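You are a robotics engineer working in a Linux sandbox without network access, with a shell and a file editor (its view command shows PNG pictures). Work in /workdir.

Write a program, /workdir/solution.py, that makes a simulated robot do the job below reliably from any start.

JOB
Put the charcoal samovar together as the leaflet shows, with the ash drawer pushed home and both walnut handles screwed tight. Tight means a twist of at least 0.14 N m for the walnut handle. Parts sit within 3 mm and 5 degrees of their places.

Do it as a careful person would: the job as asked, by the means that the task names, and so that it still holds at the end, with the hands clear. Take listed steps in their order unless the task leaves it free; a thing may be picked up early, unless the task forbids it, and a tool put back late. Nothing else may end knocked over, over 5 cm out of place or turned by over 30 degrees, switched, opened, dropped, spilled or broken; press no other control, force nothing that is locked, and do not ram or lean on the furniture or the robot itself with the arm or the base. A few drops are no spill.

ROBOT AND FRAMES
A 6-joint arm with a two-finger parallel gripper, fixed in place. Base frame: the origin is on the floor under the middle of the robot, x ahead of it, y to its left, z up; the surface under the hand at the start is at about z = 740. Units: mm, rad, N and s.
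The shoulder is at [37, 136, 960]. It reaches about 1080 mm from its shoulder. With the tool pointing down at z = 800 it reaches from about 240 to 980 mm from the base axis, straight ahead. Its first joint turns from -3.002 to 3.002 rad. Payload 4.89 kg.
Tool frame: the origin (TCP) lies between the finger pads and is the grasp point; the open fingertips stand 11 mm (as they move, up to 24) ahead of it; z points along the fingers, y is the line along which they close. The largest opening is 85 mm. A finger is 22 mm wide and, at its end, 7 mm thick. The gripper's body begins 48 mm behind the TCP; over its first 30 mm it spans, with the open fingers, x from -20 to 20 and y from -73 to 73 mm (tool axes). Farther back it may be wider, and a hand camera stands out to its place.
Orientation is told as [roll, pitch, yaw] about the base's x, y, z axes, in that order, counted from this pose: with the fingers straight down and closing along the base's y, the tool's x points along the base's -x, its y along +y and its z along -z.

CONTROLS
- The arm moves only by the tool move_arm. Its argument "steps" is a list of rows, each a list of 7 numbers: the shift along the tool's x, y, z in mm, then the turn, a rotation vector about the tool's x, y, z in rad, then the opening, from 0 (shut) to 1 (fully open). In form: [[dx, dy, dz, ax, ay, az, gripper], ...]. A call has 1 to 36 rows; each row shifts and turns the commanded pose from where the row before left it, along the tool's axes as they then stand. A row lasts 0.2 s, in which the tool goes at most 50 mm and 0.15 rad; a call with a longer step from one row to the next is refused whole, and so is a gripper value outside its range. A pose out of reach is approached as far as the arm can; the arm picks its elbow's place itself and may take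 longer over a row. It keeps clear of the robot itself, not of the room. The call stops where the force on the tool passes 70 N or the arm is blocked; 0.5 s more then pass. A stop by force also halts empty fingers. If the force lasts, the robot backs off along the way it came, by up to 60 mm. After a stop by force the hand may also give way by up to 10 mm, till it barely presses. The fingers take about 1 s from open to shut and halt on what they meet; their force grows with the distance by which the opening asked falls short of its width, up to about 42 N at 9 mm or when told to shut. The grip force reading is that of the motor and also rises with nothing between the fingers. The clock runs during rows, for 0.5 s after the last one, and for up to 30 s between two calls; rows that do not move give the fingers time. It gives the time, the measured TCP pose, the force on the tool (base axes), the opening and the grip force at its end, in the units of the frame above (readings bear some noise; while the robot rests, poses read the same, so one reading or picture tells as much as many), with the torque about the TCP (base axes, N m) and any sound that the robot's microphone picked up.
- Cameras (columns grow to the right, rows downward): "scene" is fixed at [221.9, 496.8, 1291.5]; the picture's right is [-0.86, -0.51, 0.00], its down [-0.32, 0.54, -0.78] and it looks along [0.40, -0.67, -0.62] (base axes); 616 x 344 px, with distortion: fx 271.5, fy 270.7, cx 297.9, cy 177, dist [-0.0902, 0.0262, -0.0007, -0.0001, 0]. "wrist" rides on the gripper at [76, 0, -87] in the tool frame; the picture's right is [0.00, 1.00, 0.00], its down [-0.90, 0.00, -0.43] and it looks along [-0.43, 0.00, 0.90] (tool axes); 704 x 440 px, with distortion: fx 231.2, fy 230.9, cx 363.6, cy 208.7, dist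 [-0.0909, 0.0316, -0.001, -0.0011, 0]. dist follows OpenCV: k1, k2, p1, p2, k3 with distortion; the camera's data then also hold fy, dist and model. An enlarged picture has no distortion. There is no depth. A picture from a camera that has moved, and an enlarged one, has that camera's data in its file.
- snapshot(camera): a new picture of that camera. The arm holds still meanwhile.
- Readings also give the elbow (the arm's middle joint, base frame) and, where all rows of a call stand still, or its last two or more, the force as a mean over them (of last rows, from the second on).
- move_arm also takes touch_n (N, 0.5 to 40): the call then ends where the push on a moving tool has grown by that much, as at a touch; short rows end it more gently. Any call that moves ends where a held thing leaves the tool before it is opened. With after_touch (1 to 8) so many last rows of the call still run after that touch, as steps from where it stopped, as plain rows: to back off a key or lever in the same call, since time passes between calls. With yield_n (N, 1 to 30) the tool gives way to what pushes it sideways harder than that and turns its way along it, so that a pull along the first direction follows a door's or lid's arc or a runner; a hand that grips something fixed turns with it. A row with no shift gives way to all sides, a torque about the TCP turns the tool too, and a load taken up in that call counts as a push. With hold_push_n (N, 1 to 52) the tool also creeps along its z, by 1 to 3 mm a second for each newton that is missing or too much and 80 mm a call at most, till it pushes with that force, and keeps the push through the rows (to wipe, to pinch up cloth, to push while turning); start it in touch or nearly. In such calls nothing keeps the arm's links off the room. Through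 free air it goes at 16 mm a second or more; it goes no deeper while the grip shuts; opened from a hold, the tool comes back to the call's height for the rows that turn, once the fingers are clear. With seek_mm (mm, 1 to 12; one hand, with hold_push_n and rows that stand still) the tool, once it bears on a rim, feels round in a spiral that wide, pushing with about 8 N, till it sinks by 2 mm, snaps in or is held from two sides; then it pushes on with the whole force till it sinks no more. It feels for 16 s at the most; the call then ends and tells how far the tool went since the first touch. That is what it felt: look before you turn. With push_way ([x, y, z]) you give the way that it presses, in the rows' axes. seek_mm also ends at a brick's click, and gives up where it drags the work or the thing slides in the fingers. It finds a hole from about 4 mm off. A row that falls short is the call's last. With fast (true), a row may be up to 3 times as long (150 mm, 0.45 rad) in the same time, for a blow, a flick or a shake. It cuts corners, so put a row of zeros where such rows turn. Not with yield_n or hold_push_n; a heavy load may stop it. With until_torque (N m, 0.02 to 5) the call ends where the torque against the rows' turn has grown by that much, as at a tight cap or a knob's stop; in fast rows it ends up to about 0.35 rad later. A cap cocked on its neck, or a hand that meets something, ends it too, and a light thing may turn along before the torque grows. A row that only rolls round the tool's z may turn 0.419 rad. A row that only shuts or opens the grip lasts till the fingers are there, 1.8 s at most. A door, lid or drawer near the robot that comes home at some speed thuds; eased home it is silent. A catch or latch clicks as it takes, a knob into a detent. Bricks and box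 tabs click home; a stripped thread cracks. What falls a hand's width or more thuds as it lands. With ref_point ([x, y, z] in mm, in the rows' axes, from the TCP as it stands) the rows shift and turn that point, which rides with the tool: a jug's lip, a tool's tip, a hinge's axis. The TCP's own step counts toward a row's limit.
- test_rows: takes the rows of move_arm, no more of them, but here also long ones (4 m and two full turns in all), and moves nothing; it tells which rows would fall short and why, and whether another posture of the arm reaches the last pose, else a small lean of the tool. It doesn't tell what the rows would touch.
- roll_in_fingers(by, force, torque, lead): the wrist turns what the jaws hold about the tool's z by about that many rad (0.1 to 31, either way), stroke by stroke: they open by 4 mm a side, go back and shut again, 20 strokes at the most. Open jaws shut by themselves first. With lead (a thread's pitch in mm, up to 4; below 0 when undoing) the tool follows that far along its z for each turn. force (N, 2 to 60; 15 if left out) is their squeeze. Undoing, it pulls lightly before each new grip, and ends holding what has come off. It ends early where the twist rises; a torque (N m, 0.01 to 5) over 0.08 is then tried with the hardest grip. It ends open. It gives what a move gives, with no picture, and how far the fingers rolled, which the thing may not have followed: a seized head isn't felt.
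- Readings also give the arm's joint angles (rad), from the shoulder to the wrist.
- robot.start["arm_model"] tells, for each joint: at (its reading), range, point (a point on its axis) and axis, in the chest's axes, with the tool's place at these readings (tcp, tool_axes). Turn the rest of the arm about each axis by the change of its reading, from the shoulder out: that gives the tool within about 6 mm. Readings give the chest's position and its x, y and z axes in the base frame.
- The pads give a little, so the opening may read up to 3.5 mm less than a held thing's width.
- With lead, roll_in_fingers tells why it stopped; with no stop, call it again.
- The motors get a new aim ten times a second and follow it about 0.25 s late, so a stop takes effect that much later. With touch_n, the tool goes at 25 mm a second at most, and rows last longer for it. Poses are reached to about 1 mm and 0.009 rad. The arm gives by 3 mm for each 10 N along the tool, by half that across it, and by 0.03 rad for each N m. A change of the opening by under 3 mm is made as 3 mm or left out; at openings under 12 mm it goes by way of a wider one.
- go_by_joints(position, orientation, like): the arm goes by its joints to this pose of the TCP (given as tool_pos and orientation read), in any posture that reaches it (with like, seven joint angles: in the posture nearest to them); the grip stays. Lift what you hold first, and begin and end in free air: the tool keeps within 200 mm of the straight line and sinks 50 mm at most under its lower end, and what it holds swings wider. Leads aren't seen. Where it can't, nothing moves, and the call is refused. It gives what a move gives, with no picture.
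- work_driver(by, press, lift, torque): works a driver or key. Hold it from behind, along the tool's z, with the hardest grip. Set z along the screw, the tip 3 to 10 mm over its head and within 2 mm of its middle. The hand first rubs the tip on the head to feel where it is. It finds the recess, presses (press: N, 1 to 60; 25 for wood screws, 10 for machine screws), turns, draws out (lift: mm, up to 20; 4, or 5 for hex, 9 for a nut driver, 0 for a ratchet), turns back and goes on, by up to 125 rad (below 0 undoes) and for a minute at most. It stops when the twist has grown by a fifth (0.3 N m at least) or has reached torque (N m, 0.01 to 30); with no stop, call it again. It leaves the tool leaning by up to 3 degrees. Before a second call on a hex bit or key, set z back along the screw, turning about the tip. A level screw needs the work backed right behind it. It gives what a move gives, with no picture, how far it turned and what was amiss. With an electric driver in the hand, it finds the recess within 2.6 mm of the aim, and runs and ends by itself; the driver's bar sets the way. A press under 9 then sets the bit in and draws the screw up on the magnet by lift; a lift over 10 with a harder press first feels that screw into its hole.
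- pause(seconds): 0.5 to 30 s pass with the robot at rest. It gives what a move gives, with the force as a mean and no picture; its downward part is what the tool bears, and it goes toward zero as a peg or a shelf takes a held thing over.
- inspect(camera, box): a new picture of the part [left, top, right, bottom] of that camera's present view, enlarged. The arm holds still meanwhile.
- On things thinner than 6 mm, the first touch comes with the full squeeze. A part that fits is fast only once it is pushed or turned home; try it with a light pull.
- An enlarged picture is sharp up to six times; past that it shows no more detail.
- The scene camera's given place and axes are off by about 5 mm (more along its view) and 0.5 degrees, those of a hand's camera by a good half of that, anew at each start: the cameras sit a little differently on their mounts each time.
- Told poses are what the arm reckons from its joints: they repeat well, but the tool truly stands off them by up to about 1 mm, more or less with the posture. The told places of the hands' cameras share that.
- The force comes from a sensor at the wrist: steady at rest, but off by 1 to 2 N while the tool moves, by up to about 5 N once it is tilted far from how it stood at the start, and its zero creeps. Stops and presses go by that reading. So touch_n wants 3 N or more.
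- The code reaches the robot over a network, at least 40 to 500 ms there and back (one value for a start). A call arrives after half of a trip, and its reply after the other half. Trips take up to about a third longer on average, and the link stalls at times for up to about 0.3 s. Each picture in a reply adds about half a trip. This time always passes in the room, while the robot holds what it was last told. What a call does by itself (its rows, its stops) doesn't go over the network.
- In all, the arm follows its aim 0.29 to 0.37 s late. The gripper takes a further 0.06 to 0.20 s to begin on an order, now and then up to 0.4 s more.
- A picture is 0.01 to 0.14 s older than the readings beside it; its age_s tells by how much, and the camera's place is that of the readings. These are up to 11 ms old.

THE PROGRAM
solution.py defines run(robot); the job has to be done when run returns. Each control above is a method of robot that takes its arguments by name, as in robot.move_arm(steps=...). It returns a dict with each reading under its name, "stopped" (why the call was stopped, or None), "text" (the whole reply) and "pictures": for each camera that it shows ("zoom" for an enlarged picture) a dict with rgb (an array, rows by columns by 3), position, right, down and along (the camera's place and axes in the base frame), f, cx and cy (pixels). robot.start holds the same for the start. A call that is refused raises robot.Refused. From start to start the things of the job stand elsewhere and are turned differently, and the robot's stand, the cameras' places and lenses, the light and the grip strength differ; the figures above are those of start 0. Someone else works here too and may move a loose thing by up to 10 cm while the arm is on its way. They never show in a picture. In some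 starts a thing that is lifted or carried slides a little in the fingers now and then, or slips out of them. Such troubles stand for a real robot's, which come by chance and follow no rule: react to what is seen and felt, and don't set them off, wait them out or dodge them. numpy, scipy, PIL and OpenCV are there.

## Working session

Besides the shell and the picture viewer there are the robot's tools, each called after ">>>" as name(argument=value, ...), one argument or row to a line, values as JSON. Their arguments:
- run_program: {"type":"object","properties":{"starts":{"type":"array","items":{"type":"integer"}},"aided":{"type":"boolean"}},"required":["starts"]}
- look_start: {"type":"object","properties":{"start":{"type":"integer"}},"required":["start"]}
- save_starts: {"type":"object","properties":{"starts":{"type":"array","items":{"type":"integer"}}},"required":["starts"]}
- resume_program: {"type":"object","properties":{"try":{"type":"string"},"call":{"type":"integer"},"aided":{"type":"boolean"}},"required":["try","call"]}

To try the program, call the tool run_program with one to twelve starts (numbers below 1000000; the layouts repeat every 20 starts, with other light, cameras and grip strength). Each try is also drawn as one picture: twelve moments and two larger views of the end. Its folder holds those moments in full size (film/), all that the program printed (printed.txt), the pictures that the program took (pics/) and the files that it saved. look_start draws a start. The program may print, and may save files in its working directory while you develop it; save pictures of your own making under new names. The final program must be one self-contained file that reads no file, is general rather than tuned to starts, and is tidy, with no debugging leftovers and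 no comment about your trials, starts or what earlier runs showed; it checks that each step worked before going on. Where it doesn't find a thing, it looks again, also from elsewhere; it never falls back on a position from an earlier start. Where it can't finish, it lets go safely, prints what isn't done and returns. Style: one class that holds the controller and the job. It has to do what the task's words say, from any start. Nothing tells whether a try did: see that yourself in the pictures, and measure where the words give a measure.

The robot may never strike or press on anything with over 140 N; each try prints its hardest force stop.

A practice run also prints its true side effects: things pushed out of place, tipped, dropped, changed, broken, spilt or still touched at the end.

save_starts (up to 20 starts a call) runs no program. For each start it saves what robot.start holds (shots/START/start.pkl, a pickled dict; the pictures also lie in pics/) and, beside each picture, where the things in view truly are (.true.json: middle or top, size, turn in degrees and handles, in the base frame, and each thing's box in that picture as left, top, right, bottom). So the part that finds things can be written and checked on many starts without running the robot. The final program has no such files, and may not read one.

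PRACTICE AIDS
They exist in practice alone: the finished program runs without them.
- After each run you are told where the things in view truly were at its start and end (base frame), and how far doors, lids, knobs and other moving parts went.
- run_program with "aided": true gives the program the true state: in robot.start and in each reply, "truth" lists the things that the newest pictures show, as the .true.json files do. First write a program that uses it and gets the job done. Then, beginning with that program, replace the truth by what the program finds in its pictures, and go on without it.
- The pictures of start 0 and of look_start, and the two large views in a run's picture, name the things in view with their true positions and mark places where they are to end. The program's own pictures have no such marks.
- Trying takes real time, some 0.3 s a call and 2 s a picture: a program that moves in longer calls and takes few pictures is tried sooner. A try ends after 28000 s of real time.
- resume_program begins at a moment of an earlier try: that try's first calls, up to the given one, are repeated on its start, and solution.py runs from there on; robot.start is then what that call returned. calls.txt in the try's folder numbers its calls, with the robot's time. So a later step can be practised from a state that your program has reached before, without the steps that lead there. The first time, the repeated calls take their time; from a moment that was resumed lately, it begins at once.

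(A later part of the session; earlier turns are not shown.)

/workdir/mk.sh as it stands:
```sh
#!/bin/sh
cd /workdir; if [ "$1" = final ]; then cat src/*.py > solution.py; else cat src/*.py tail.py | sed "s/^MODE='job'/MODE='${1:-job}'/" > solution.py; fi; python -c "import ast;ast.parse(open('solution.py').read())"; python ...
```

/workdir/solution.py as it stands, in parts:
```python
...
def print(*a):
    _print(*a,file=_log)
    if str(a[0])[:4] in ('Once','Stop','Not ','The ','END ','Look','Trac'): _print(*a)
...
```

```bash
cd /workdir; grep -n "PICK\|SEATED\|push_home\|Once" runs/026_start18/log.txt | cut -c1-200; L=$(grep -n "does not sit" runs/026_start18/log.txt | cut -d: -f1); sed -n "$((L-32)),$((L+12))p" runs/026_start18/log.txt | cut -c1-230
```

```text
7:PICK walnut handle [541.0, -362.3, 741.7] tilt 0.00 cost 0.05 open 49 [-0.  0.  0.] -> [-0.78  0.    0.  ]
12:Once more: the walnut handle lies otherwise than it seemed.
19:PICK walnut handle [844.5, -164.9, 752.0] tilt 1.59 cost 1.00 open 49 [-2.91  0.02 -0.13] -> [0.   0.   0.13]
42:PICK walnut handle [527.1, -300.1, 754.2] tilt 1.54 cost 1.65 open 49 [ 0.    0.   -0.76] -> [ 0.79 -0.56  0.56]
64:PICK walnut handle [506.1, -298.0, 741.6] tilt 0.00 cost 0.05 open 49 [-0.  0.  0.] -> [-0.78  0.    0.  ]
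86:      push_home True off seat [0.6, -0.3, 3.7]
94:SEATED True walnut handle off [0.5, 0.4, -1.5] [ 0.002  0.002 -0.   ]
99:PICK walnut handle [541.7, -363.2, 785.7] tilt 3.13 cost 2.15 open 49 [ 0.01  0.01 -0.79] -> [-0.    0.    0.79]
121:PICK walnut handle [529.3, -327.8, 754.1] tilt 1.54 cost 1.66 open 49 [-0.    0.   -0.75] -> [-0.    0.    0.79]
143:PICK walnut handle [509.6, -327.3, 741.7] tilt 0.00 cost 0.05 open 49 [0.01 0.   0.  ] -> [-0.78  0.01  0.  ]
159:Once more: the handle does not sit on the axis of the hand.
171:PICK walnut handle [508.7, -326.1, 741.6] tilt 0.00 cost 0.21 open 49 [-0.52  0.    0.  ] -> [-0.78  0.01  0.  ]
188:      push_home True off seat [0.4, -0.1, 6.6]
196:SEATED True walnut handle off [0.2, -1.1, -1.3] [-0.006 -0.007  0.   ]
   #87 t1191 move_arm n4  [470.6, -328.8, 793.1] [0.0, -0.77, -0.007] F[1.2, -1.4, 0.1] gap 49.2   
   #88 t1194 move_arm n8 {'touch_n': 6} [495.1, -328.8, 768.2] [0.005, -0.777, -0.001] F[0.8, -1.0, -0.2] gap 49.2   
   #89 t1196 move_arm n2  [495.0, -328.7, 768.3] [0.005, -0.777, -0.001] F[0.9, -1.2, -0.2] gap 26.5   
   #90 t1201 move_arm n19  [520.3, -327.2, 801.4] [0.007, 0.778, 0.007] F[1.3, -0.3, -0.1] gap 26.5   
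   #91 picture 24 f=1130
      in hand shift [-0.9, -0.8, 0.3] turn [ 0.001 -0.005 -0.003]
      cpu 0.1 | handle:h s0.99 e0.78 c0.65 d[-2.5, -0.9, -3.9] t1/1
   #92 t1203 move_arm n2  [520.4, -327.1, 801.2] [0.0, 0.787, 0.004] F[1.4, -0.3, -0.1] gap 26.5   
   #93 t1206 move_arm n10 {'touch_n': 4} [520.7, -327.3, 778.0] [0.002, 0.787, 0.004] F[1.2, -0.2, 1.0] gap 26.5  stopped in row 10: the force on the tool changed by as much as was ask 
   #94 t1208 move_arm n2  [520.7, -327.3, 778.0] [0.002, 0.787, 0.004] F[1.6, 0.2, 0.3] gap 49.5   
   #95 t1210 move_arm n9  [555.8, -327.4, 812.9] [0.002, 0.787, 0.004] F[1.1, -0.5, 0.0] gap 49.5   
   #96 t1215 move_arm n18  [483.6, -327.3, 943.1] [-0.005, -0.304, 0.0] F[1.5, -0.9, -0.7] gap 85.2   
   #97 picture 25 f=481
      cpu 0.2 | holder:l s1.00 e0.66 c0.63  | tray:l s0.78 e0.83 c0.71 d[1.6, -1.2, -7.4] t0/0 | p bowl:s s0.12 e0.82 c0.96 d[-0.3, -1.2, -3.0] t0/0 | handle:l s1.00 e0.83 c0.68 d[0.3, -0.7, -2.3] t0/0 | e pipe:l s0.26 e0.78 c0.61
   #98 t1220 move_arm n14  [491.9, -344.9, 943.5] [0.005, -0.3, 0.801] F[1.1, -0.2, -0.6] gap 85.2   
   #99 picture 26 f=483
PICK walnut handle [509.6, -327.3, 741.7] tilt 0.00 cost 0.05 open 49 [0.01 0.   0.  ] -> [-0.78  0.01  0.  ]
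      cpu 1.2 | holder:l s1.00 e0.48 c0.69  | tray:l s0.66 e0.72 c0.80 d[1.6, -1.2, -7.4] t0/0 | handle:l s1.00 e0.79 c0.79 d[-0.4, -0.3, -2.3] t0/0 | e pipe:l s0.52 e0.62 c0.62 d[-2.0, 0.6, -1.9] t0/0 |  crown:l s0.84 e0.84 c0.74
   #100 t1226 move_arm n14  [510.0, -327.3, 922.3] [-0.003, 0.0, 0.007] F[1.6, -0.5, -0.8] gap 49.2   
   #101 t1230 move_arm n19 {'touch_n': 8} [510.5, -327.3, 836.1] [0.003, 0.004, 0.007] F[1.5, -0.3, -0.1] gap 49.2   
   #102 picture 27 f=778
      cpu 0.1 | handle:l s1.00 e0.84 c0.72 d[-0.5, -0.9, -2.7] t0/0
   #103 t1233 move_arm n4  [509.4, -327.5, 820.5] [0.0, -0.007, 0.007] F[1.5, -0.2, 0.0] gap 49.2   
   #104 t1236 move_arm n8 {'touch_n': 6} [508.8, -328.1, 785.8] [-0.002, 0.0, 0.007] F[1.6, -0.3, -0.3] gap 49.2   
   #105 t1238 move_arm n2  [509.1, -328.3, 785.7] [0.004, 0.004, 0.007] F[2.0, -0.3, -0.1] gap 26.5   
   #106 t1246 move_arm n35  [743.1, 36.5, 931.2] [0.009, 0.004, -0.786] F[1.1, -0.6, -0.7] gap 26.5   
   #107 t1247 move_arm n3 {'touch_n': 8} [742.7, 37.0, 922.2] [0.003, 0.016, -0.786] F[1.8, -0.5, -0.7] gap 26.5   
   #108 picture 28 f=655
      in hand shift [-2.0, -0.4, 2.1] turn [-0.002  0.005 -0.001]
      samovar True [0.9, 0.8, -0.3] 0.0023
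      cpu 0.1 | amovar:l s0.31 e0.65 c0.92 d[0.2, -0.4, -0.6] t0/0 | handle:h s1.00 e0.77 c0.68 d[0.9, -1.7, -5.4] t1/1
   #109 t1249 move_arm n2 {'touch_n': 8} [741.7, 38.8, 922.4] [0.009, 0.003, -0.777] F[1.7, -0.5, -0.7] gap 26.5   
Once more: the handle does not sit on the axis of the hand.
   #110 t1251 move_arm n2 {'touch_n': 15} [742.9, 36.8, 920.0] [0.003, 0.016, -0.786] F[1.9, -0.7, -0.6] gap 26.5   
   #111 t1259 move_arm n35  [508.3, -326.2, 821.0] [0.007, -0.009, -0.786] F[1.8, 0.1, -0.5] gap 26.5   
   #112 t1260 move_arm n2 {'touch_n': 8} [508.2, -326.3, 818.0] [0.0, 0.004, -0.786] F[1.5, -0.3, -0.4] gap 26.5   
   #113 t1263 move_arm n10 {'touch_n': 4} [508.5, -326.0, 785.7] [0.0, 0.002, -0.786] F[1.5, -0.4, 0.1] gap 26.5  stopped in row 10: the force on the tool changed by as much as was ask 
   #114 t1265 move_arm n2  [508.5, -326.0, 785.7] [0.0, 0.004, -0.786] F[1.8, -0.3, -0.3] gap 49.5   
   #115 t1268 move_arm n9  [508.5, -325.8, 834.6] [0.0, 0.004, -0.786] F[1.2, -0.4, -0.8] gap 49.5   
   #116 t1272 move_arm n15  [485.3, -328.2, 942.6] [0.001, -0.302, 0.0] F[1.4, -0.5, -0.7] gap 85.2   
   #117 picture 29 f=483
      cpu 0.2 | holder:l s1.00 e0.70 c0.64  | tray:l s0.81 e0.86 c0.76 d[1.6, -1.2, -7.4] t0/0 | p bowl:s s0.09 e0.80 c0.97 d[0.5, -0.7, -3.4] t1/0 | handle:l s1.00 e0.83 c0.77 d[0.2, -0.6, -2.3] t0/0 | e pipe:l s0.26 e0.82 c0.72 
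   #118 t1276 move_arm n14  [491.6, -344.0, 944.0] [-0.004, -0.296, 0.801] F[1.0, 0.1, -0.4] gap 85.2   
   #119 picture 30 f=485
PICK walnut handle [508.7, -326.1, 741.6] tilt 0.00 cost 0.21 open 49 [-0.52  0.    0.  ] -> [-0.78  0.01  0.  ]
```

```bash
cd /workdir && ./mk.sh final && awk 'length>100 {print FILENAME": "FNR}' solution.py; python - <<'E'
import ast,re
s=open('/workdir/solution.py').read(); t=ast.parse(s)
names=[n.name for n in ast.walk(t) if isinstance(n,(ast.FunctionDef,ast.ClassDef))]+[x.id for n in t.body if isinstance(n,ast.Assign) for x in n.targets if isinstance(x,ast.Name)]
print('used once:',[n for n in set(names) if len(re.findall(r'\b'+n+r'\b',s))<2])
print('classes:',[n.name for n in t.body if isinstance(n,ast.ClassDef)], len(s.splitlines()),'lines')
E
grep -n "open(\|pickle\|truth\|import " solution.py; grep -n "#" solution.py | grep -v "# ---" | cut -c1-150; sed -n 318,378p solution.py
```

```text
used once: ['__init__']
classes: ['SamovarBuilder'] 1821 lines
8:from functools import lru_cache
9:from itertools import product
10:from types import SimpleNamespace
12:import cv2
13:import numpy as np
14:from numpy.linalg import inv, norm
15:from scipy.spatial import cKDTree
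16:from scipy.spatial.distance import cdist
17:from scipy.spatial.transform import Rotation
26:# Poses
89:# Shapes: a solid is a stack of rings of points, a shape is a list of (material, solid)
207:FLOORS = {'tray': 4, 'samovar': 12}  # how high things lie on these; a tray's rim is 8 mm wide
210:# Shades of each material, in a light that gives the table the colour TABLE_COLOUR.
265:# The hand's own shape, in the tool frame
303:# Seeing shapes in pictures
306:# How far a pose may stray in a fit: three shifts and three turns.
338:    # Table and tray are likely only where much of them is near.
551:        # Only a few edges tell how these are turned about their own axis.
682:# The leaflet, and the ways to hold each part
706:# Where the pads may meet a part (they close along that pose's y), its width there, and how far
707:# behind the fingertips. A part is put on the samovar by the first of its sites.
723:OPEN = 85                    # the widest opening
724:STEEPEST = 0.87              # the tool's greatest tilt when it takes a part
725:FLATTEST = 1.27              # and when it puts one down
726:BACK = pose((0, 0, -50))     # from a grip to where the hand waits before it
727:RESTING = ((0,), (PI / 2,))  # the tilts at which parts mostly rest, and those after a fall
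729:SIDES = ((0, -0.3), (0.8, -0.3), (-0.8, -0.3), (0, 0.1), (0.4, -0.6))  # yaws and leans for looks
730:TALLEST = 140                # no loose part stands higher
731:STUD_TOUCH = 6               # how high above its seat a handle meets the thread
732:TIGHT = 0.2                  # N m, with a margin over what the job asks for a handle
786:    # A key that lies flat rocks over to one side; the fingers keep level all the same.
830:        self.aim = self.tool                  # the commanded pose
831:        self.opening = OPEN                   # the commanded opening
844:        self.held = None                      # the part in the fingers
845:        self.grip = None                      # how it was gripped
846:        self.in_hand = None                   # its pose in the tool's axes
847:        self.way_out = []                     # tool poses that lead it away from its seat
848:        self.tried = []                       # tool poses at which a grip has been tried
993:            # Go round the open tank, where a part that slipped would be lost.
1000:        # The empty hand keeps above the tallest part, wherever that may have been put.
1060:            # Behind the samovar, where the leaflet leans, the hand has to keep high.
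1772:            # A key that went in from the side is judged later, by a look from above.


def make_view(picture, camera, gains, screens):
    """A picture with its camera's pose and with the things that may hide others in it."""
    image = cv2.GaussianBlur(np.float32(picture['rgb'] * gains), (0, 0), 0.8)
    return SimpleNamespace(image=image, camera=camera, focal=picture['f'], screens=screens,
                           centre=np.array([picture['cx'], picture['cy']]),
                           size=np.array(image.shape[1::-1]),
                           edges=edge_maps(vivid(image)), colours=material_maps(image))


def material_maps(image):
    """For each material, by how many percent it is likelier at each pixel than table or tray."""
    def shade(rgb):
        return np.log(np.reshape(rgb, (-1, 3)) + 10.0) @ [[12.5, 0, 1.1], [-12.5, 9, 1.1],
                                                          [0, -9, 1.1]]

    shades = shade(image)
    odds = np.array([np.exp(np.float32(cdist(shade(colours), shades, 'sqeuclidean')) / -2).mean(0)
                     for colours in PALETTE.values()]).reshape(-1, *image.shape[:2])
    # Table and tray are likely only where much of them is near.
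    odds[:2] *= [0.03 + 1.5 * cv2.blur(share, (101, 101))
                 for share in odds[:2] / (odds.sum(0) + 1e-4)]
    shares = odds / (odds.sum(0) + 1e-4)
    maps = shares - shares[0] - shares[1]
    maps[1] += shares[1]
    return np.int8(np.round(100 * maps))


def vivid(image):
    """The picture with more contrast in its dark parts and between its hues."""
    shades = 150 * np.log(image + 40)
    return 3 * shades - 2 * shades.mean(2, keepdims=True)


def edge_maps(image):
    """How clear an edge runs through each pixel, in percent, for eight directions."""
    gx, gy = (cv2.Sobel(image, cv2.CV_32F, *d) / 4 for d in ((1, 0), (0, 1)))
    xx, xy, yy = (np.sum(a * b, 2) for a, b in ((gx, gx), (gx, gy), (gy, gy)))
    total = xx + yy + 1e-3
    strength = 100 * total / (total + 16 ** 2)
    maps = []
    for a in np.arange(8) * PI / 8:
        c, s = float(np.cos(a)), float(np.sin(a))
        across = (c * c * xx + 2 * c * s * xy + s * s * yy) / total
        maps.append(np.int8(np.round(strength * across ** 4)))
    return np.array(maps)


def by_warmth(view):
    """The view with only its warm and cold hues, in which shadows and glints make no edges."""
    warmth = np.log((view.image[..., :1] + 5) / (view.image[..., 2:] + 5)).clip(0, 0.4)
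    image = np.repeat(150 * warmth, 3, axis=2)
    return SimpleNamespace(**{**vars(view), 'image': image, 'edges': edge_maps(image)})


def pixels(view, points):
    """Pixels of points that are given in the camera's axes."""
    return points[..., :2] / np.maximum(points[..., 2:], 1) * view.focal + view.centre
```

```bash
cd /workdir && rm -rf src_027 && cp -r src src_027 && cp solution.py final_027.py && md5sum solution.py
```

```text
4f72a6a3e26503877edf6b0a93a44c3c  solution.py
```

>>> run_program(
  starts=[100,101,102,103,104,105,106,107],
)

```text
start 100: the program ran to its end; ended at 898 s after 241 calls; force stops 0; side effects: none; picture: runs/027_start100/film.png
truly, at the start (base frame, mm): ash drawer middle [418.0, -296.0, 756.0], turned -95.0 degrees; drip bowl middle [405.0, 360.0, 758.0], turned -91.0 degrees; fire pipe middle [571.0, -385.0, 811.0], turned -95.0 degrees; tank lid middle [534.0, 321.0, 765.0], turned -91.0 degrees; pierced crown middle [582.0, -235.0, 761.0], turned -95.0 degrees; enamel teapot middle [417.0, 222.0, 778.0], turned -91.0 degrees; enamel teapot lid middle [548.0, 188.0, 759.0], turned -91.0 degrees; tap key middle [490.0, -388.0, 772.0], turned -95.0 degrees; walnut handle middle [504.0, -224.0, 766.0], turned 85.0 degrees; walnut handle middle [468.0, -275.0, 757.0], turned -83.0 degrees; charcoal samovar middle [651.0, -20.0, 815.0], turned -90.0 degrees; slate samovar tray middle [489.0, 274.0, 747.0], turned -91.0 degrees
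truly, at the end (base frame, mm): ash drawer middle [663.0, -50.0, 764.0], turned -135.0 degrees; drip bowl middle [566.0, -20.0, 766.0], turned -107.0 degrees; tank lid middle [693.0, -20.0, 905.0], turned -91.0 degrees; pierced crown middle [692.0, -20.0, 943.0], turned -95.0 degrees; enamel teapot middle [693.0, -21.0, 987.0], turned -90.0 degrees; enamel teapot lid middle [694.0, -21.0, 1030.0], turned -83.0 degrees; tap key middle [597.0, -20.0, 843.0], turned -90.0 degrees; walnut handle middle [693.0, -128.0, 880.0], turned 133.0 degrees; walnut handle middle [693.0, 88.0, 880.0], turned -57.0 degrees; charcoal samovar middle [651.0, -20.0, 815.0], turned -90.0 degrees; slate fittings tray middle [498.0, -303.0, 752.0], turned -95.0 degrees
The samovar is put together.

start 101: the program ran to its end; ended at 907 s after 244 calls; force stops 0; side effects: none; picture: runs/027_start101/film.png
truly, at the start (base frame, mm): ash drawer middle [370.0, -259.0, 756.0], turned -90.0 degrees; drip bowl middle [360.0, 399.0, 758.0], turned -90.0 degrees; fire pipe middle [530.0, -335.0, 811.0], turned -90.0 degrees; tank lid middle [489.0, 362.0, 765.0], turned -90.0 degrees; pierced crown middle [528.0, -185.0, 761.0], turned -90.0 degrees; enamel teapot middle [372.0, 262.0, 778.0], turned -90.0 degrees; enamel teapot lid middle [504.0, 229.0, 759.0], turned -90.0 degrees; tap key middle [450.0, -345.0, 772.0], turned -90.0 degrees; walnut handle middle [450.0, -180.0, 766.0], turned 90.0 degrees; walnut handle middle [419.0, -250.0, 757.0], turned -168.0 degrees; charcoal samovar middle [601.0, 30.0, 815.0], turned -90.0 degrees; slate fittings tray middle [450.0, -260.0, 752.0], turned -90.0 degrees; samovar leaflet middle [918.0, -235.0, 873.0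], turned -100.0 degrees
truly, at the end (base frame, mm): ash drawer middle [614.0, 0.0, 764.0], turned -135.0 degrees; drip bowl middle [516.0, 30.0, 766.0], turned -107.0 degrees; tank lid middle [643.0, 30.0, 905.0], turned -90.0 degrees; pierced crown middle [643.0, 29.0, 943.0], turned -90.0 degrees; enamel teapot middle [643.0, 29.0, 987.0], turned -90.0 degrees; enamel teapot lid middle [642.0, 29.0, 1030.0], turned -89.0 degrees; tap key middle [547.0, 30.0, 843.0], turned -90.0 degrees; walnut handle middle [643.0, -78.0, 880.0], turned 136.0 degrees; walnut handle middle [643.0, 138.0, 880.0], turned 154.0 degrees; charcoal samovar middle [601.0, 30.0, 815.0], turned -90.0 degrees; slate fittings tray middle [450.0, -260.0, 752.0], turned -90.0 degrees
The samovar is put together.

start 102: the program ran to its end; ended at 1043 s after 260 calls; force stops 0; side effects: none; picture: runs/027_start102/film.png
truly, at the start (base frame, mm): ash drawer middle [570.0, -359.0, 756.0], turned -90.0 degrees; drip bowl middle [565.0, 305.0, 758.0], turned -90.0 degrees; fire pipe middle [730.0, -435.0, 811.0], turned -90.0 degrees; tank lid middle [694.0, 268.0, 765.0], turned -90.0 degrees; pierced crown middle [728.0, -285.0, 761.0], turned -90.0 degrees; enamel teapot middle [578.0, 168.0, 778.0], turned -90.0 degrees; enamel teapot lid middle [710.0, 135.0, 759.0], turned -90.0 degrees; tap key middle [650.0, -445.0, 772.0], turned -90.0 degrees; walnut handle middle [650.0, -280.0, 766.0], turned 90.0 degrees; walnut handle middle [618.0, -385.0, 757.0], turned 94.0 degrees; slate fittings tray middle [650.0, -360.0, 752.0], turned -90.0 degrees
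truly, at the end (base frame, mm): ash drawer middle [813.0, -99.0, 764.0], turned -135.0 degrees; drip bowl middle [716.0, -70.0, 766.0], turned -108.0 degrees; tank lid middle [842.0, -71.0, 905.0], turned -89.0 degrees; pierced crown middle [842.0, -71.0, 943.0], turned -90.0 degrees; enamel teapot middle [843.0, -71.0, 987.0], turned -90.0 degrees; enamel teapot lid middle [843.0, -71.0, 1030.0], turned -89.0 degrees; tap key middle [747.0, -70.0, 843.0], turned -90.0 degrees; walnut handle middle [843.0, -178.0, 880.0], turned 33.0 degrees; walnut handle middle [843.0, 38.0, 880.0], turned 125.0 degrees; charcoal samovar middle [800.0, -70.0, 815.0], turned -90.0 degrees; slate fittings tray middle [650.0, -360.0, 752.0], turned -90.0 degrees
Once more: the drip bowl slipped.
The samovar is put together.

start 103: the program ran to its end; ended at 962 s after 262 calls; force stops 0; side effects: none; picture: runs/027_start103/film.png
truly, at the start (base frame, mm): ash drawer middle [520.0, -409.0, 756.0], turned -90.0 degrees; drip bowl middle [521.0, 270.0, 758.0], turned -93.0 degrees; fire pipe middle [680.0, -485.0, 811.0], turned -90.0 degrees; tank lid middle [648.0, 226.0, 765.0], turned -93.0 degrees; pierced crown middle [684.0, -397.0, 761.0], turned -178.0 degrees; enamel teapot middle [526.0, 132.0, 778.0], turned -93.0 degrees; enamel teapot lid middle [656.0, 92.0, 759.0], turned -93.0 degrees; tap key middle [600.0, -495.0, 772.0], turned -90.0 degrees; walnut handle middle [600.0, -330.0, 766.0], turned 90.0 degrees; walnut handle middle [568.0, -385.0, 757.0], turned -77.0 degrees; slate samovar tray middle [601.0, 180.0, 747.0], turned -93.0 degrees; charcoal samovar middle [751.0, -120.0, 815.0], turned -90.0 degrees
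truly, at the end (base frame, mm): ash drawer middle [764.0, -150.0, 764.0], turned -135.0 degrees; drip bowl middle [666.0, -120.0, 766.0], turned -110.0 degrees; tank lid middle [794.0, -120.0, 905.0], turned -92.0 degrees; pierced crown middle [793.0, -120.0, 943.0], turned -179.0 degrees; enamel teapot middle [793.0, -120.0, 987.0], turned -90.0 degrees; enamel teapot lid middle [794.0, -120.0, 1030.0], turned -94.0 degrees; tap key middle [697.0, -120.0, 843.0], turned -90.0 degrees; walnut handle middle [793.0, -228.0, 880.0], turned 50.0 degrees; walnut handle middle [793.0, -12.0, 880.0], turned 33.0 degrees; charcoal samovar middle [751.0, -120.0, 815.0], turned -90.0 degrees; slate fittings tray middle [600.0, -410.0, 752.0], turned -90.0 degrees
Once more: the walnut handle is no longer there.
The samovar is put together.

start 104: the program ran to its end; ended at 1965 s after 638 calls; force stops 0; side effects: none; picture: runs/027_start104/film.png
truly, at the start (base frame, mm): ash drawer middle [570.0, -409.0, 756.0], turned -90.0 degrees; drip bowl middle [564.0, 259.0, 758.0], turned -87.0 degrees; fire pipe middle [730.0, -485.0, 811.0], turned -90.0 degrees; tank lid middle [695.0, 229.0, 765.0], turned -87.0 degrees; pierced crown middle [728.0, -335.0, 761.0], turned -90.0 degrees; enamel teapot middle [585.0, 123.0, 778.0], turned -87.0 degrees; enamel teapot lid middle [718.0, 97.0, 759.0], turned -87.0 degrees; tap key middle [650.0, -495.0, 772.0], turned -90.0 degrees; walnut handle middle [650.0, -330.0, 766.0], turned 90.0 degrees; walnut handle middle [705.0, -434.0, 757.0], turned 24.0 degrees; slate fittings tray middle [650.0, -410.0, 752.0], turned -90.0 degrees
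truly, at the end (base frame, mm): ash drawer middle [813.0, -148.0, 764.0], turned -136.0 degrees; drip bowl middle [717.0, -120.0, 766.0], turned -70.0 degrees; tank lid middle [844.0, -119.0, 905.0], turned -87.0 degrees; pierced crown middle [845.0, -119.0, 943.0], turned -85.0 degrees; enamel teapot middle [844.0, -120.0, 987.0], turned -90.0 degrees; enamel teapot lid middle [844.0, -119.0, 1030.0], turned -86.0 degrees; tap key middle [748.0, -120.0, 843.0], turned -90.0 degrees; walnut handle middle [845.0, -227.0, 880.0], turned 55.0 degrees; walnut handle middle [843.0, -11.0, 880.0], turned 155.0 degrees; charcoal samovar middle [801.0, -119.0, 815.0], turned -90.0 degrees; slate fittings tray middle [650.0, -410.0, 752.0], turned -90.0 degrees
Once more: the drip bowl is no longer there.
Once more: the handle does not sit on the axis of the hand.
Looking for the walnut handle: the arm fell short.
Once more: the handle does not sit on the axis of the hand.
Once more: the handle does not sit on the axis of the hand.
The samovar is put together.

start 105: the program ran to its end; ended at 1458 s after 345 calls; force stops 0; side effects: none; picture: runs/027_start105/film.png
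truly, at the start (base frame, mm): ash drawer middle [420.0, -359.0, 756.0], turned -90.0 degrees; drip bowl middle [397.0, 296.0, 758.0], turned -83.0 degrees; fire pipe middle [580.0, -435.0, 811.0], turned -90.0 degrees; tank lid middle [530.0, 274.0, 765.0], turned -83.0 degrees; pierced crown middle [581.0, -343.0, 761.0], turned -144.0 degrees; enamel teapot middle [426.0, 161.0, 778.0], turned -83.0 degrees; enamel teapot lid middle [561.0, 144.0, 759.0], turned -83.0 degrees; tap key middle [500.0, -445.0, 772.0], turned -90.0 degrees; walnut handle middle [500.0, -280.0, 766.0], turned 90.0 degrees; walnut handle middle [491.0, -351.0, 757.0], turned -69.0 degrees; charcoal samovar middle [651.0, -70.0, 815.0], turned -90.0 degrees; slate fittings tray middle [500.0, -360.0, 752.0], turned -90.0 degrees
truly, at the end (base frame, mm): ash drawer middle [663.0, -99.0, 764.0], turned -135.0 degrees; drip bowl middle [566.0, -69.0, 766.0], turned -109.0 degrees; tank lid middle [693.0, -69.0, 905.0], turned -83.0 degrees; tap key middle [597.0, -70.0, 843.0], turned -90.0 degrees; walnut handle middle [693.0, -178.0, 880.0], turned 135.0 degrees; walnut handle middle [693.0, 38.0, 880.0], turned 123.0 degrees; slate samovar tray middle [492.0, 221.0, 747.0], turned -83.0 degrees
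Once more: the ash drawer slipped.
Once more: the fire pipe slipped.
Once more: the teapot lid slipped.
Stopped: the teapot lid is nowhere to be seen.
Not done: teapot lid.

start 106: the program ran to its end; ended at 934 s after 242 calls; force stops 0; side effects: none; picture: runs/027_start106/film.png
truly, at the start (base frame, mm): ash drawer middle [406.0, -353.0, 756.0], turned -92.0 degrees; drip bowl middle [411.0, 299.0, 758.0], turned -89.0 degrees; fire pipe middle [564.0, -434.0, 811.0], turned -92.0 degrees; tank lid middle [541.0, 265.0, 765.0], turned -89.0 degrees; pierced crown middle [566.0, -284.0, 761.0], turned -92.0 degrees; enamel teapot middle [427.0, 162.0, 778.0], turned -89.0 degrees; enamel teapot lid middle [560.0, 132.0, 759.0], turned -89.0 degrees; tap key middle [484.0, -442.0, 772.0], turned -92.0 degrees; walnut handle middle [489.0, -277.0, 766.0], turned 88.0 degrees; walnut handle middle [490.0, -380.0, 757.0], turned 98.0 degrees; slate fittings tray middle [486.0, -357.0, 752.0], turned -92.0 degrees
truly, at the end (base frame, mm): ash drawer middle [664.0, -100.0, 764.0], turned -135.0 degrees; drip bowl middle [566.0, -71.0, 766.0], turned -105.0 degrees; tank lid middle [694.0, -70.0, 905.0], turned -88.0 degrees; pierced crown middle [693.0, -70.0, 943.0], turned -63.0 degrees; enamel teapot middle [693.0, -70.0, 987.0], turned -90.0 degrees; enamel teapot lid middle [692.0, -70.0, 1030.0], turned -88.0 degrees; tap key middle [597.0, -70.0, 843.0], turned -90.0 degrees; walnut handle middle [693.0, -178.0, 880.0], turned 142.0 degrees; walnut handle middle [693.0, 38.0, 880.0], turned 114.0 degrees; charcoal samovar middle [650.0, -70.0, 815.0], turned -90.0 degrees; slate fittings tray middle [486.0, -357.0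, 752.0], turned -92.0 degrees
Once more: the pierced crown slipped.
The samovar is put together.

start 107: the program ran to its end; ended at 943 s after 240 calls; force stops 0; side effects: none; picture: runs/027_start107/film.png
truly, at the start (base frame, mm): ash drawer middle [470.0, -409.0, 756.0], turned -90.0 degrees; drip bowl middle [480.0, 257.0, 758.0], turned -95.0 degrees; fire pipe middle [630.0, -485.0, 811.0], turned -90.0 degrees; tank lid middle [605.0, 209.0, 765.0], turned -95.0 degrees; pierced crown middle [640.0, -395.0, 761.0], turned -176.0 degrees; enamel teapot middle [481.0, 119.0, 778.0], turned -95.0 degrees; enamel teapot lid middle [610.0, 75.0, 759.0], turned -95.0 degrees; tap key middle [550.0, -495.0, 772.0], turned -90.0 degrees; walnut handle middle [550.0, -330.0, 766.0], turned 90.0 degrees; walnut handle middle [536.0, -439.0, 757.0], turned -89.0 degrees; slate fittings tray middle [550.0, -410.0, 752.0], turned -90.0 degrees; charcoal samovar middle [701.0, -120.0, 815.0], turned -90.0 degrees
truly, at the end (base frame, mm): ash drawer middle [713.0, -150.0, 764.0], turned -135.0 degrees; drip bowl middle [617.0, -120.0, 766.0], turned -108.0 degrees; tank lid middle [742.0, -120.0, 905.0], turned -95.0 degrees; pierced crown middle [743.0, -119.0, 943.0], turned -175.0 degrees; enamel teapot middle [743.0, -120.0, 987.0], turned -90.0 degrees; enamel teapot lid middle [743.0, -120.0, 1030.0], turned -95.0 degrees; tap key middle [647.0, -119.0, 843.0], turned -90.0 degrees; walnut handle middle [744.0, -228.0, 880.0], turned 53.0 degrees; walnut handle middle [743.0, -12.0, 880.0], turned -47.0 degrees; charcoal samovar middle [701.0, -120.0, 815.0], turned -90.0 degrees; slate fittings tray middle [550.0, -410.0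, 752.0], turned -90.0 degrees
Once more: the pierced crown is no longer there.
The samovar is put together.
```

```bash
cd /workdir; md5sum solution.py final_027.py; ls runs/027_start105 runs/027_start105/film; cat runs/027_start105/printed.txt; ls runs/027_start105/pics | tail -40
```

```text
4f72a6a3e26503877edf6b0a93a44c3c  solution.py
4f72a6a3e26503877edf6b0a93a44c3c  final_027.py
runs/027_start105:
calls.txt
film
film.png
pics
printed.txt
solution.py

runs/027_start105/film:
00_0s.png
01_31s.png
02_83s.png
03_136s.png
04_203s.png
05_263s.png
06_348s.png
07_540s.png
08_737s.png
09_935s.png
10_1241s.png
11_1458s.png
Once more: the ash drawer slipped.
Once more: the fire pipe slipped.
Once more: the teapot lid slipped.
Stopped: the teapot lid is nowhere to be seen.
Not done: teapot lid.
341_zoom.json
341_zoom.png
344_zoom.json
344_zoom.png
346_zoom.json
346_zoom.png
348_zoom.json
348_zoom.png
351_zoom.json
351_zoom.png
353_zoom.json
353_zoom.png
355_zoom.json
355_zoom.png
357_zoom.json
357_zoom.png
360_zoom.json
360_zoom.png
362_zoom.json
362_zoom.png
365_zoom.json
365_zoom.png
368_zoom.json
368_zoom.png
372_zoom.json
372_zoom.png
374_zoom.json
374_zoom.png
377_zoom.json
377_zoom.png
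379_zoom.json
379_zoom.png
383_zoom.json
383_zoom.png
385_zoom.json
385_zoom.png
388_zoom.json
388_zoom.png
391_zoom.json
391_zoom.png
```

```bash
cd /workdir; cat src/c_job.py
```

```text
# ---------------------------------------------------------------------------------------------
# The leaflet, and the ways to hold each part
# ---------------------------------------------------------------------------------------------

def leaflet_step(kind, seat, way_in, leans=(-0.35, 0, 0.35), sits_on=None):
    """seat is the part's pose in the samovar's axes; way_in are its offsets from the seat on
    the way there; leans are the hand's least, best and greatest lean against the part."""
    return SimpleNamespace(kind=kind, seat=seat, way_in=np.array(way_in, float), leans=leans,
                           sits_on=sits_on, part=None)


LEAFLET = [
    ('ash drawer', spin(PI / 4) @ pose((-41.2, 0, 12.4)), [(-106, 0, 0.6), (-68, 0, 0.6)],
     (-0.65, -0.47, -0.3)),
    ('drip bowl', pose((-126, 0, 12)), [(-50, 0, 12), (0, 0, 10)], (-0.8, -0.63, -0.45)),
    ('tap key', pose((-96, 0, 75.5)), [(0, 0, 31)], (-1.3, -0.16, 1.3)),
    ('walnut handle', pose((0, -108, 118)), [(0, 0, 19)], (-0.01, 0, 0.01)),
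    ('walnut handle', pose((0, 108, 118)), [(0, 0, 19)], (-0.01, 0, 0.01)),
    ('fire pipe', pose((0, 0, 62)), [(0, 0, 38)]),
    ('tank lid', pose((0, 0, 144)), [(0, 0, 63)], (-0.2, 0, 0.2), 'fire pipe'),
    ('pierced crown', pose((0, 0, 186)), [(0, 0, 21)], (-0.35, 0, 0.35), 'fire pipe'),
    ('teapot', pose((0, 0, 213)), [(0, 0, 25)], (-0.35, 0, 0.35), 'pierced crown'),
    ('teapot lid', pose((0, 0, 275.5)), [(0, 0, 15)], (-0.35, 0, 0.35), 'teapot'),
]

# Where the pads may meet a part (they close along that pose's y), its width there, and how far
# behind the fingertips. A part is put on the samovar by the first of its sites.
SITES = {
    'ash drawer': [(pose((-49, 0, 12)), 16, 6), (pose((22, 0, 12)), 26, 6),
                   (pose((22, 0, 9.5), (PI / 2, 0, 0)), 19, 8)],
    'drip bowl': [(pose((0, 0, 20)), 56, 6)],
    'tap key': [(pose((0, 0, 40)), 32, 9), (pose((0, 0, 40), (0, 0, PI / 2)), 6, 9),
                (pose((0, 0, 27.6), (PI / 2, 0, 0)), 55, 5),
                *((pose((0, 0, z), (0, 0, k * PI / 4)), 10, 5) for z in (3, 10) for k in range(4))],
    'walnut handle': [(pose((0, 0, 30)), 27, 9)],
    'fire pipe': [(pose((0, 0, 122)), 36, 10), (pose((0, 0, 75)), 36, 10)],
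    'tank lid': [(pose((0, 0, 34)), 52, 9)],
    'pierced crown': [(pose((0, 0, 27)), 60, 8)],
    'teapot': [(pose((0, 0, 62)), 52, 6)],
    'teapot lid': [(pose((0, 0, 24)), 16, 6)],
}

OPEN = 85                    # the widest opening
STEEPEST = 0.87              # the tool's greatest tilt when it takes a part
FLATTEST = 1.27              # and when it puts one down
BACK = pose((0, 0, -50))     # from a grip to where the hand waits before it
RESTING = ((0,), (PI / 2,))  # the tilts at which parts mostly rest, and those after a fall
FALLEN = RESTING + ((0.45, 0.95), (2.1, 2.6), (PI,))
SIDES = ((0, -0.3), (0.8, -0.3), (-0.8, -0.3), (0, 0.1), (0.4, -0.6))  # yaws and leans for looks
TALLEST = 140                # no loose part stands higher
STUD_TOUCH = 6               # how high above its seat a handle meets the thread
TIGHT = 0.2                  # N m, with a margin over what the job asks for a handle


def new_thing(kind, at=None, state='missing'):
    """state is 'missing' (its pose, if any, is only a hint), 'loose', 'held' or 'seated'."""
    return SimpleNamespace(kind=kind, model=model_of(kind), pose=at, state=state, views=[],
                           taken_at=None, tight=False)


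def middle_of(thing):
    return apply(thing.pose, thing.model.middle)


def corners_of(thing):
    return apply(thing.pose, thing.model.corners)


def spins_of(kind):
    """The turns about a part's own axis at which it can be gripped."""
    count = 24 if kind in ROUND or kind == 'teapot' else 2
    return wrap(np.arange(count) * 2 * PI / count)


def alike_poses(kind, P):
    """All poses in which a part looks and serves as it does at P."""
    return [P @ spin(a) for a in spins_of(kind)] if kind in ROUND or kind == 'tap key' else [P]


def nearest_alike(kind, goal, P):
    """Of the poses that are as good as goal, the one that takes the least turn from P."""
    if kind in ROUND:
        nearest = swing(P[:3, 2], goal[:3, 2]) @ P
        nearest[:3, 3] = goal[:3, 3]
        return nearest
    return min(alike_poses(kind, goal), key=lambda Q: norm(turn_of(Q @ inv(P))))


def end_for_end(kind, P):
    return P @ about(model_of(kind).middle, pose(turn=(0, PI, 0)))


def tidied(kind, P):
    """The same lie of a round thing, told so that its y is level and the pipe's z points up."""
    if kind == 'fire pipe' and P[2, 2] < 0:
        P = end_for_end(kind, P)
    if kind not in ROUND:
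        return P
    heading = np.arctan2(P[1, 2], P[0, 2]) if tilt_of(P) > 0.01 else 0
    return pose(P[:3, 3], (0, 0, heading)) @ pose(turn=(0, tilt_of(P), 0))


def grips_for(part, sites, leans, lean_cost=1.5):
    """The grips on a part that the hand can take from above; the natural ones cost least."""
    least, best, greatest = leans
    # A key that lies flat rocks over to one side; the fingers keep level all the same.
    up = part.pose[2, :3]
    rocked = np.arctan(up[1] / up[0]) if part.kind == 'tap key' and abs(up[0]) > 0.9 else 0
    grips = []
    for (site, width, depth), turn, lean in product(sites, spins_of(part.kind),
                                                    np.arange(-20, 20) * PI / 20):
        hold = spin(rocked) @ site @ pointing(turn, lean)
        tilt = PI - tilt_of(part.pose @ hold)
        if not least <= lean <= greatest or tilt > STEEPEST:
            continue
        base = (0.3 * abs(course_of(part.pose @ hold)[3]) + lean_cost * abs(lean - best)
                + 4 * abs((part.pose @ hold)[2, 1]))
        asides = (0, -4, 4, -7.5, 7.5) if greatest > (0.1 if tilt > 0.3 else 1) else (0,)
        shallow = 1.5 if part.kind == 'tap key' else 3.5
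        for aside, deep, play in product(asides, (depth, shallow), (22, 13, 7)):
            grips.append(SimpleNamespace(
                tool=hold @ pose((aside, 0, deep - tip_reach(width))), point=site[:3, 3],
                width=width, opening=min(width + play, OPEN),
                cost=base + 0.1 * abs(aside) + 0.15 * (depth - deep) + 25 / play ** 2))
    return grips


def course_of(T):
    """A tool pose as position, yaw and the two components of its tilt."""
    tilt = swing(-UP, T[:3, 2])
    level = inv(tilt) @ T
    return np.r_[T[:3, 3], np.arctan2(-level[0, 1], level[1, 1]), turn_of(tilt)[:2]]


def hand_clearance(gap, T, points):
    """How far the hand at T stays from the nearest of the points; below zero where they meet."""
    hand = hand_of(int(round(gap)))
    into = hand.into_boxes @ inv(T)
    outside = np.abs(points @ into[:, :3, :3].transpose(0, 2, 1) + into[:, None, :3, 3])
    outside -= hand.halves[:, None]
    return np.min(norm(outside.clip(0), axis=2) + outside.max(2).clip(max=0), initial=99)
```

View /workdir/runs/027_start105/film.png

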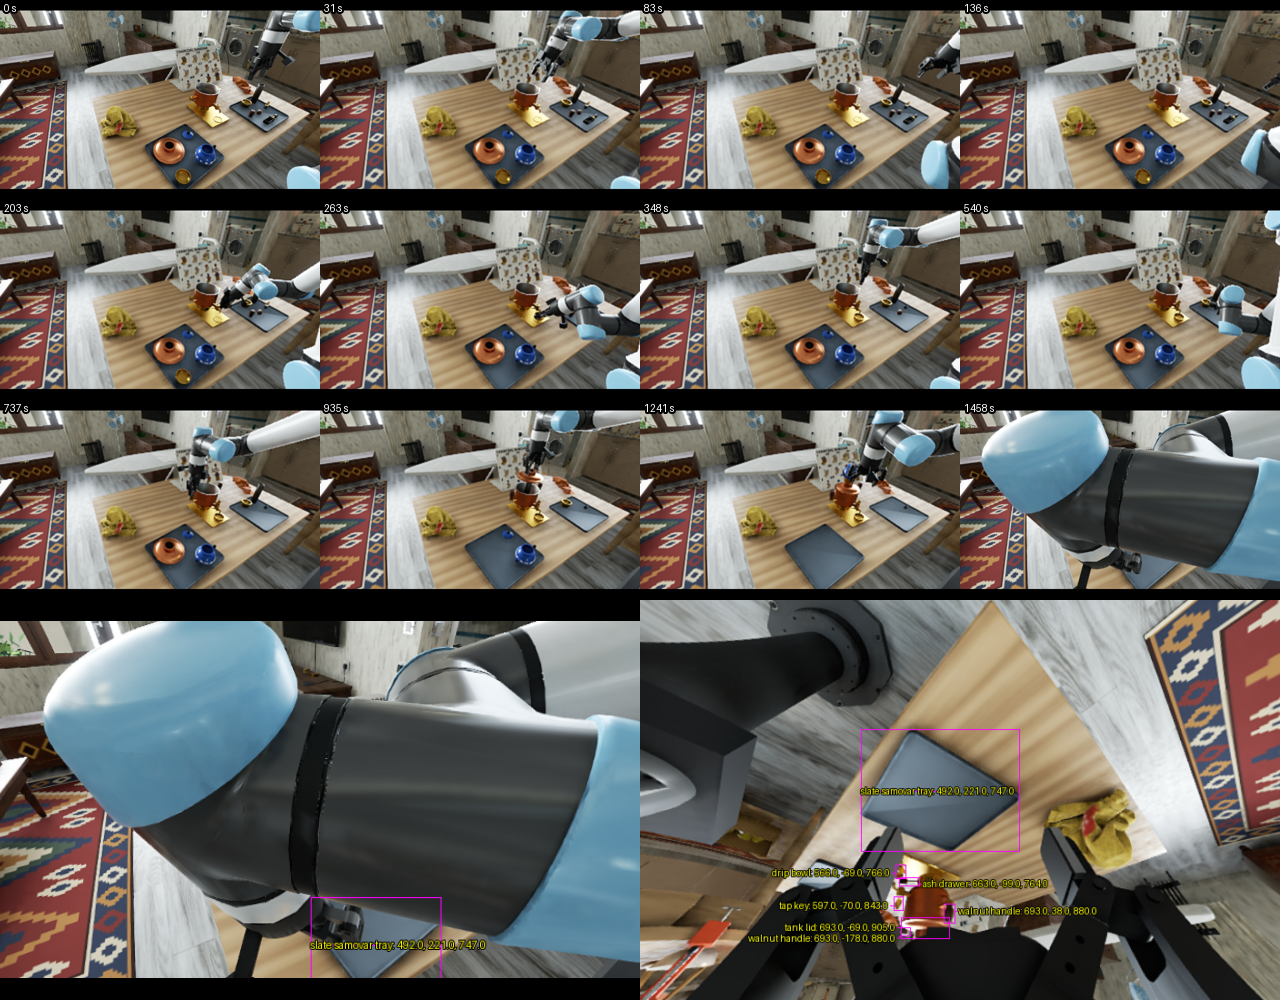

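```bash
cd /workdir; sed -n '300,400p' runs/027_start105/calls.txt | cut -c1-220
```

```text
300 1311.3 s inspect
301 1320.2 s move_arm
302 1320.7 s inspect
303 1326.1 s move_arm
304 1326.4 s inspect
305 1333.7 s move_arm
306 1335.1 s move_arm
307 1335.4 s inspect
308 1340.8 s move_arm
309 1341.1 s inspect
310 1346.5 s move_arm
311 1347.0 s inspect
312 1352.3 s move_arm
313 1352.7 s inspect
314 1360.7 s move_arm
315 1362.1 s move_arm
316 1362.5 s inspect
317 1367.8 s move_arm
318 1368.2 s inspect
319 1378.3 s move_arm
320 1379.7 s move_arm
321 1380.1 s inspect
322 1385.4 s move_arm
323 1385.9 s inspect
324 1394.5 s move_arm
325 1396.3 s move_arm
326 1397.7 s move_arm
327 1398.1 s inspect
328 1402.9 s move_arm
329 1403.3 s inspect
330 1415.4 s move_arm
331 1416.8 s move_arm
332 1417.2 s inspect
333 1422.5 s move_arm
334 1422.9 s inspect
335 1431.5 s move_arm
336 1434.0 s move_arm
337 1435.3 s move_arm
338 1435.7 s inspect
339 1441.0 s move_arm
340 1441.4 s inspect
341 1449.8 s move_arm
342 1451.2 s move_arm
343 1451.6 s inspect
344 1456.9 s move_arm
345 1457.3 s inspect
```

```bash
cd /workdir; sed -n '255,300p' runs/027_start105/calls.txt | cut -c1-220 | tr '\n' ';'; echo; ls runs/027_start105/pics/*.png | sed 's/.*\///' | tr '\n' ' '; cat mont.py
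```

```text
255 1105.8 s inspect;256 1110.0 s move_arm;257 1111.8 s move_arm;258 1112.2 s inspect;259 1118.8 s move_arm;260 1119.3 s inspect;261 1123.4 s move_arm;262 1123.8 s inspect;263 1153.3 s move_arm;264 1153.7 s inspect;265 1178.1 s move_arm;266 1178.5 s inspect;267 1201.5 s move_arm;268 1203.2 s move_arm;269 1203.5 s inspect;270 1230.4 s move_arm;271 1234.9 s move_arm;272 1235.3 s inspect;273 1240.8 s move_arm;274 1241.2 s inspect;275 1246.6 s move_arm;276 1249.0 s move_arm;277 1249.4 s inspect;278 1254.7 s move_arm;279 1256.5 s move_arm;280 1257.0 s inspect;281 1262.4 s move_arm;282 1263.8 s move_arm;283 1264.2 s inspect;284 1269.5 s move_arm;285 1269.9 s inspect;286 1276.8 s move_arm;287 1278.3 s move_arm;288 1278.8 s inspect;289 1284.1 s move_arm;290 1284.5 s inspect;291 1289.9 s move_arm;292 1291.4 s move_arm;293 1291.8 s inspect;294 1297.1 s move_arm;295 1297.5 s inspect;296 1303.7 s move_arm;297 1305.1 s move_arm;298 1305.5 s inspect;299 1310.9 s move_arm;300 1311.3 s inspect;
000_scene.png 000_wrist.png 002_zoom.png 006_zoom.png 009_zoom.png 013_zoom.png 016_zoom.png 019_zoom.png 022_zoom.png 025_zoom.png 028_zoom.png 031_zoom.png 035_zoom.png 039_zoom.png 047_zoom.png 049_zoom.png 053_zoom.png 062_zoom.png 069_zoom.png 073_zoom.png 077_zoom.png 085_zoom.png 092_zoom.png 095_zoom.png 098_zoom.png 105_zoom.png 107_zoom.png 114_zoom.png 116_zoom.png 120_zoom.png 127_zoom.png 138_zoom.png 141_zoom.png 145_zoom.png 151_zoom.png 158_zoom.png 160_zoom.png 163_zoom.png 170_zoom.png 181_zoom.png 183_zoom.png 186_zoom.png 193_zoom.png 195_zoom.png 198_zoom.png 200_zoom.png 203_zoom.png 206_zoom.png 208_zoom.png 211_zoom.png 214_zoom.png 221_zoom.png 231_zoom.png 234_zoom.png 237_zoom.png 244_zoom.png 246_zoom.png 254_zoom.png 257_zoom.png 260_zoom.png 265_zoom.png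 267_zoom.png 276_zoom.png 279_zoom.png 282_zoom.png 289_zoom.png 291_zoom.png 294_zoom.png 296_zoom.png 299_zoom.png 301_zoom.png 303_zoom.png 305_zoom.png 308_zoom.png 311_zoom.png 314_zoom.png 317_zoom.png 320_zoom.png 323_zoom.png 326_zoom.png 328_zoom.png 331_zoom.png 333_zoom.png 336_zoom.png 338_zoom.png 341_zoom.png 344_zoom.png 346_zoom.png 348_zoom.png 351_zoom.png 353_zoom.png 355_zoom.png 357_zoom.png 360_zoom.png 362_zoom.png 365_zoom.png 368_zoom.png 372_zoom.png 374_zoom.png 377_zoom.png 379_zoom.png 383_zoom.png 385_zoom.png 388_zoom.png 391_zoom.png import sys
from PIL import Image
# mont.py out cols [r] files
out=sys.argv[1]; cols=int(sys.argv[2]); fs=sys.argv[3:]
rot=False; sc=1
while fs[0] in('r',) or fs[0].startswith('x='):
    if fs[0]=='r': rot=True
    else: sc=float(fs[0][2:])
    fs=fs[1:]
ims=[Image.open(f).convert('RGB') for f in fs]
if rot: ims=[i.rotate(180) for i in ims]
if sc!=1: ims=[i.resize((int(i.width*sc),int(i.height*sc)),Image.LANCZOS) for i in ims]
w=max(i.width for i in ims);h=max(i.height for i in ims)
rows=(len(ims)+cols-1)//cols
M=Image.new('RGB',(w*cols,h*rows))
for k,i in enumerate(ims): M.paste(i,((k%cols)*w,(k//cols)*h))
M.save(out)
```

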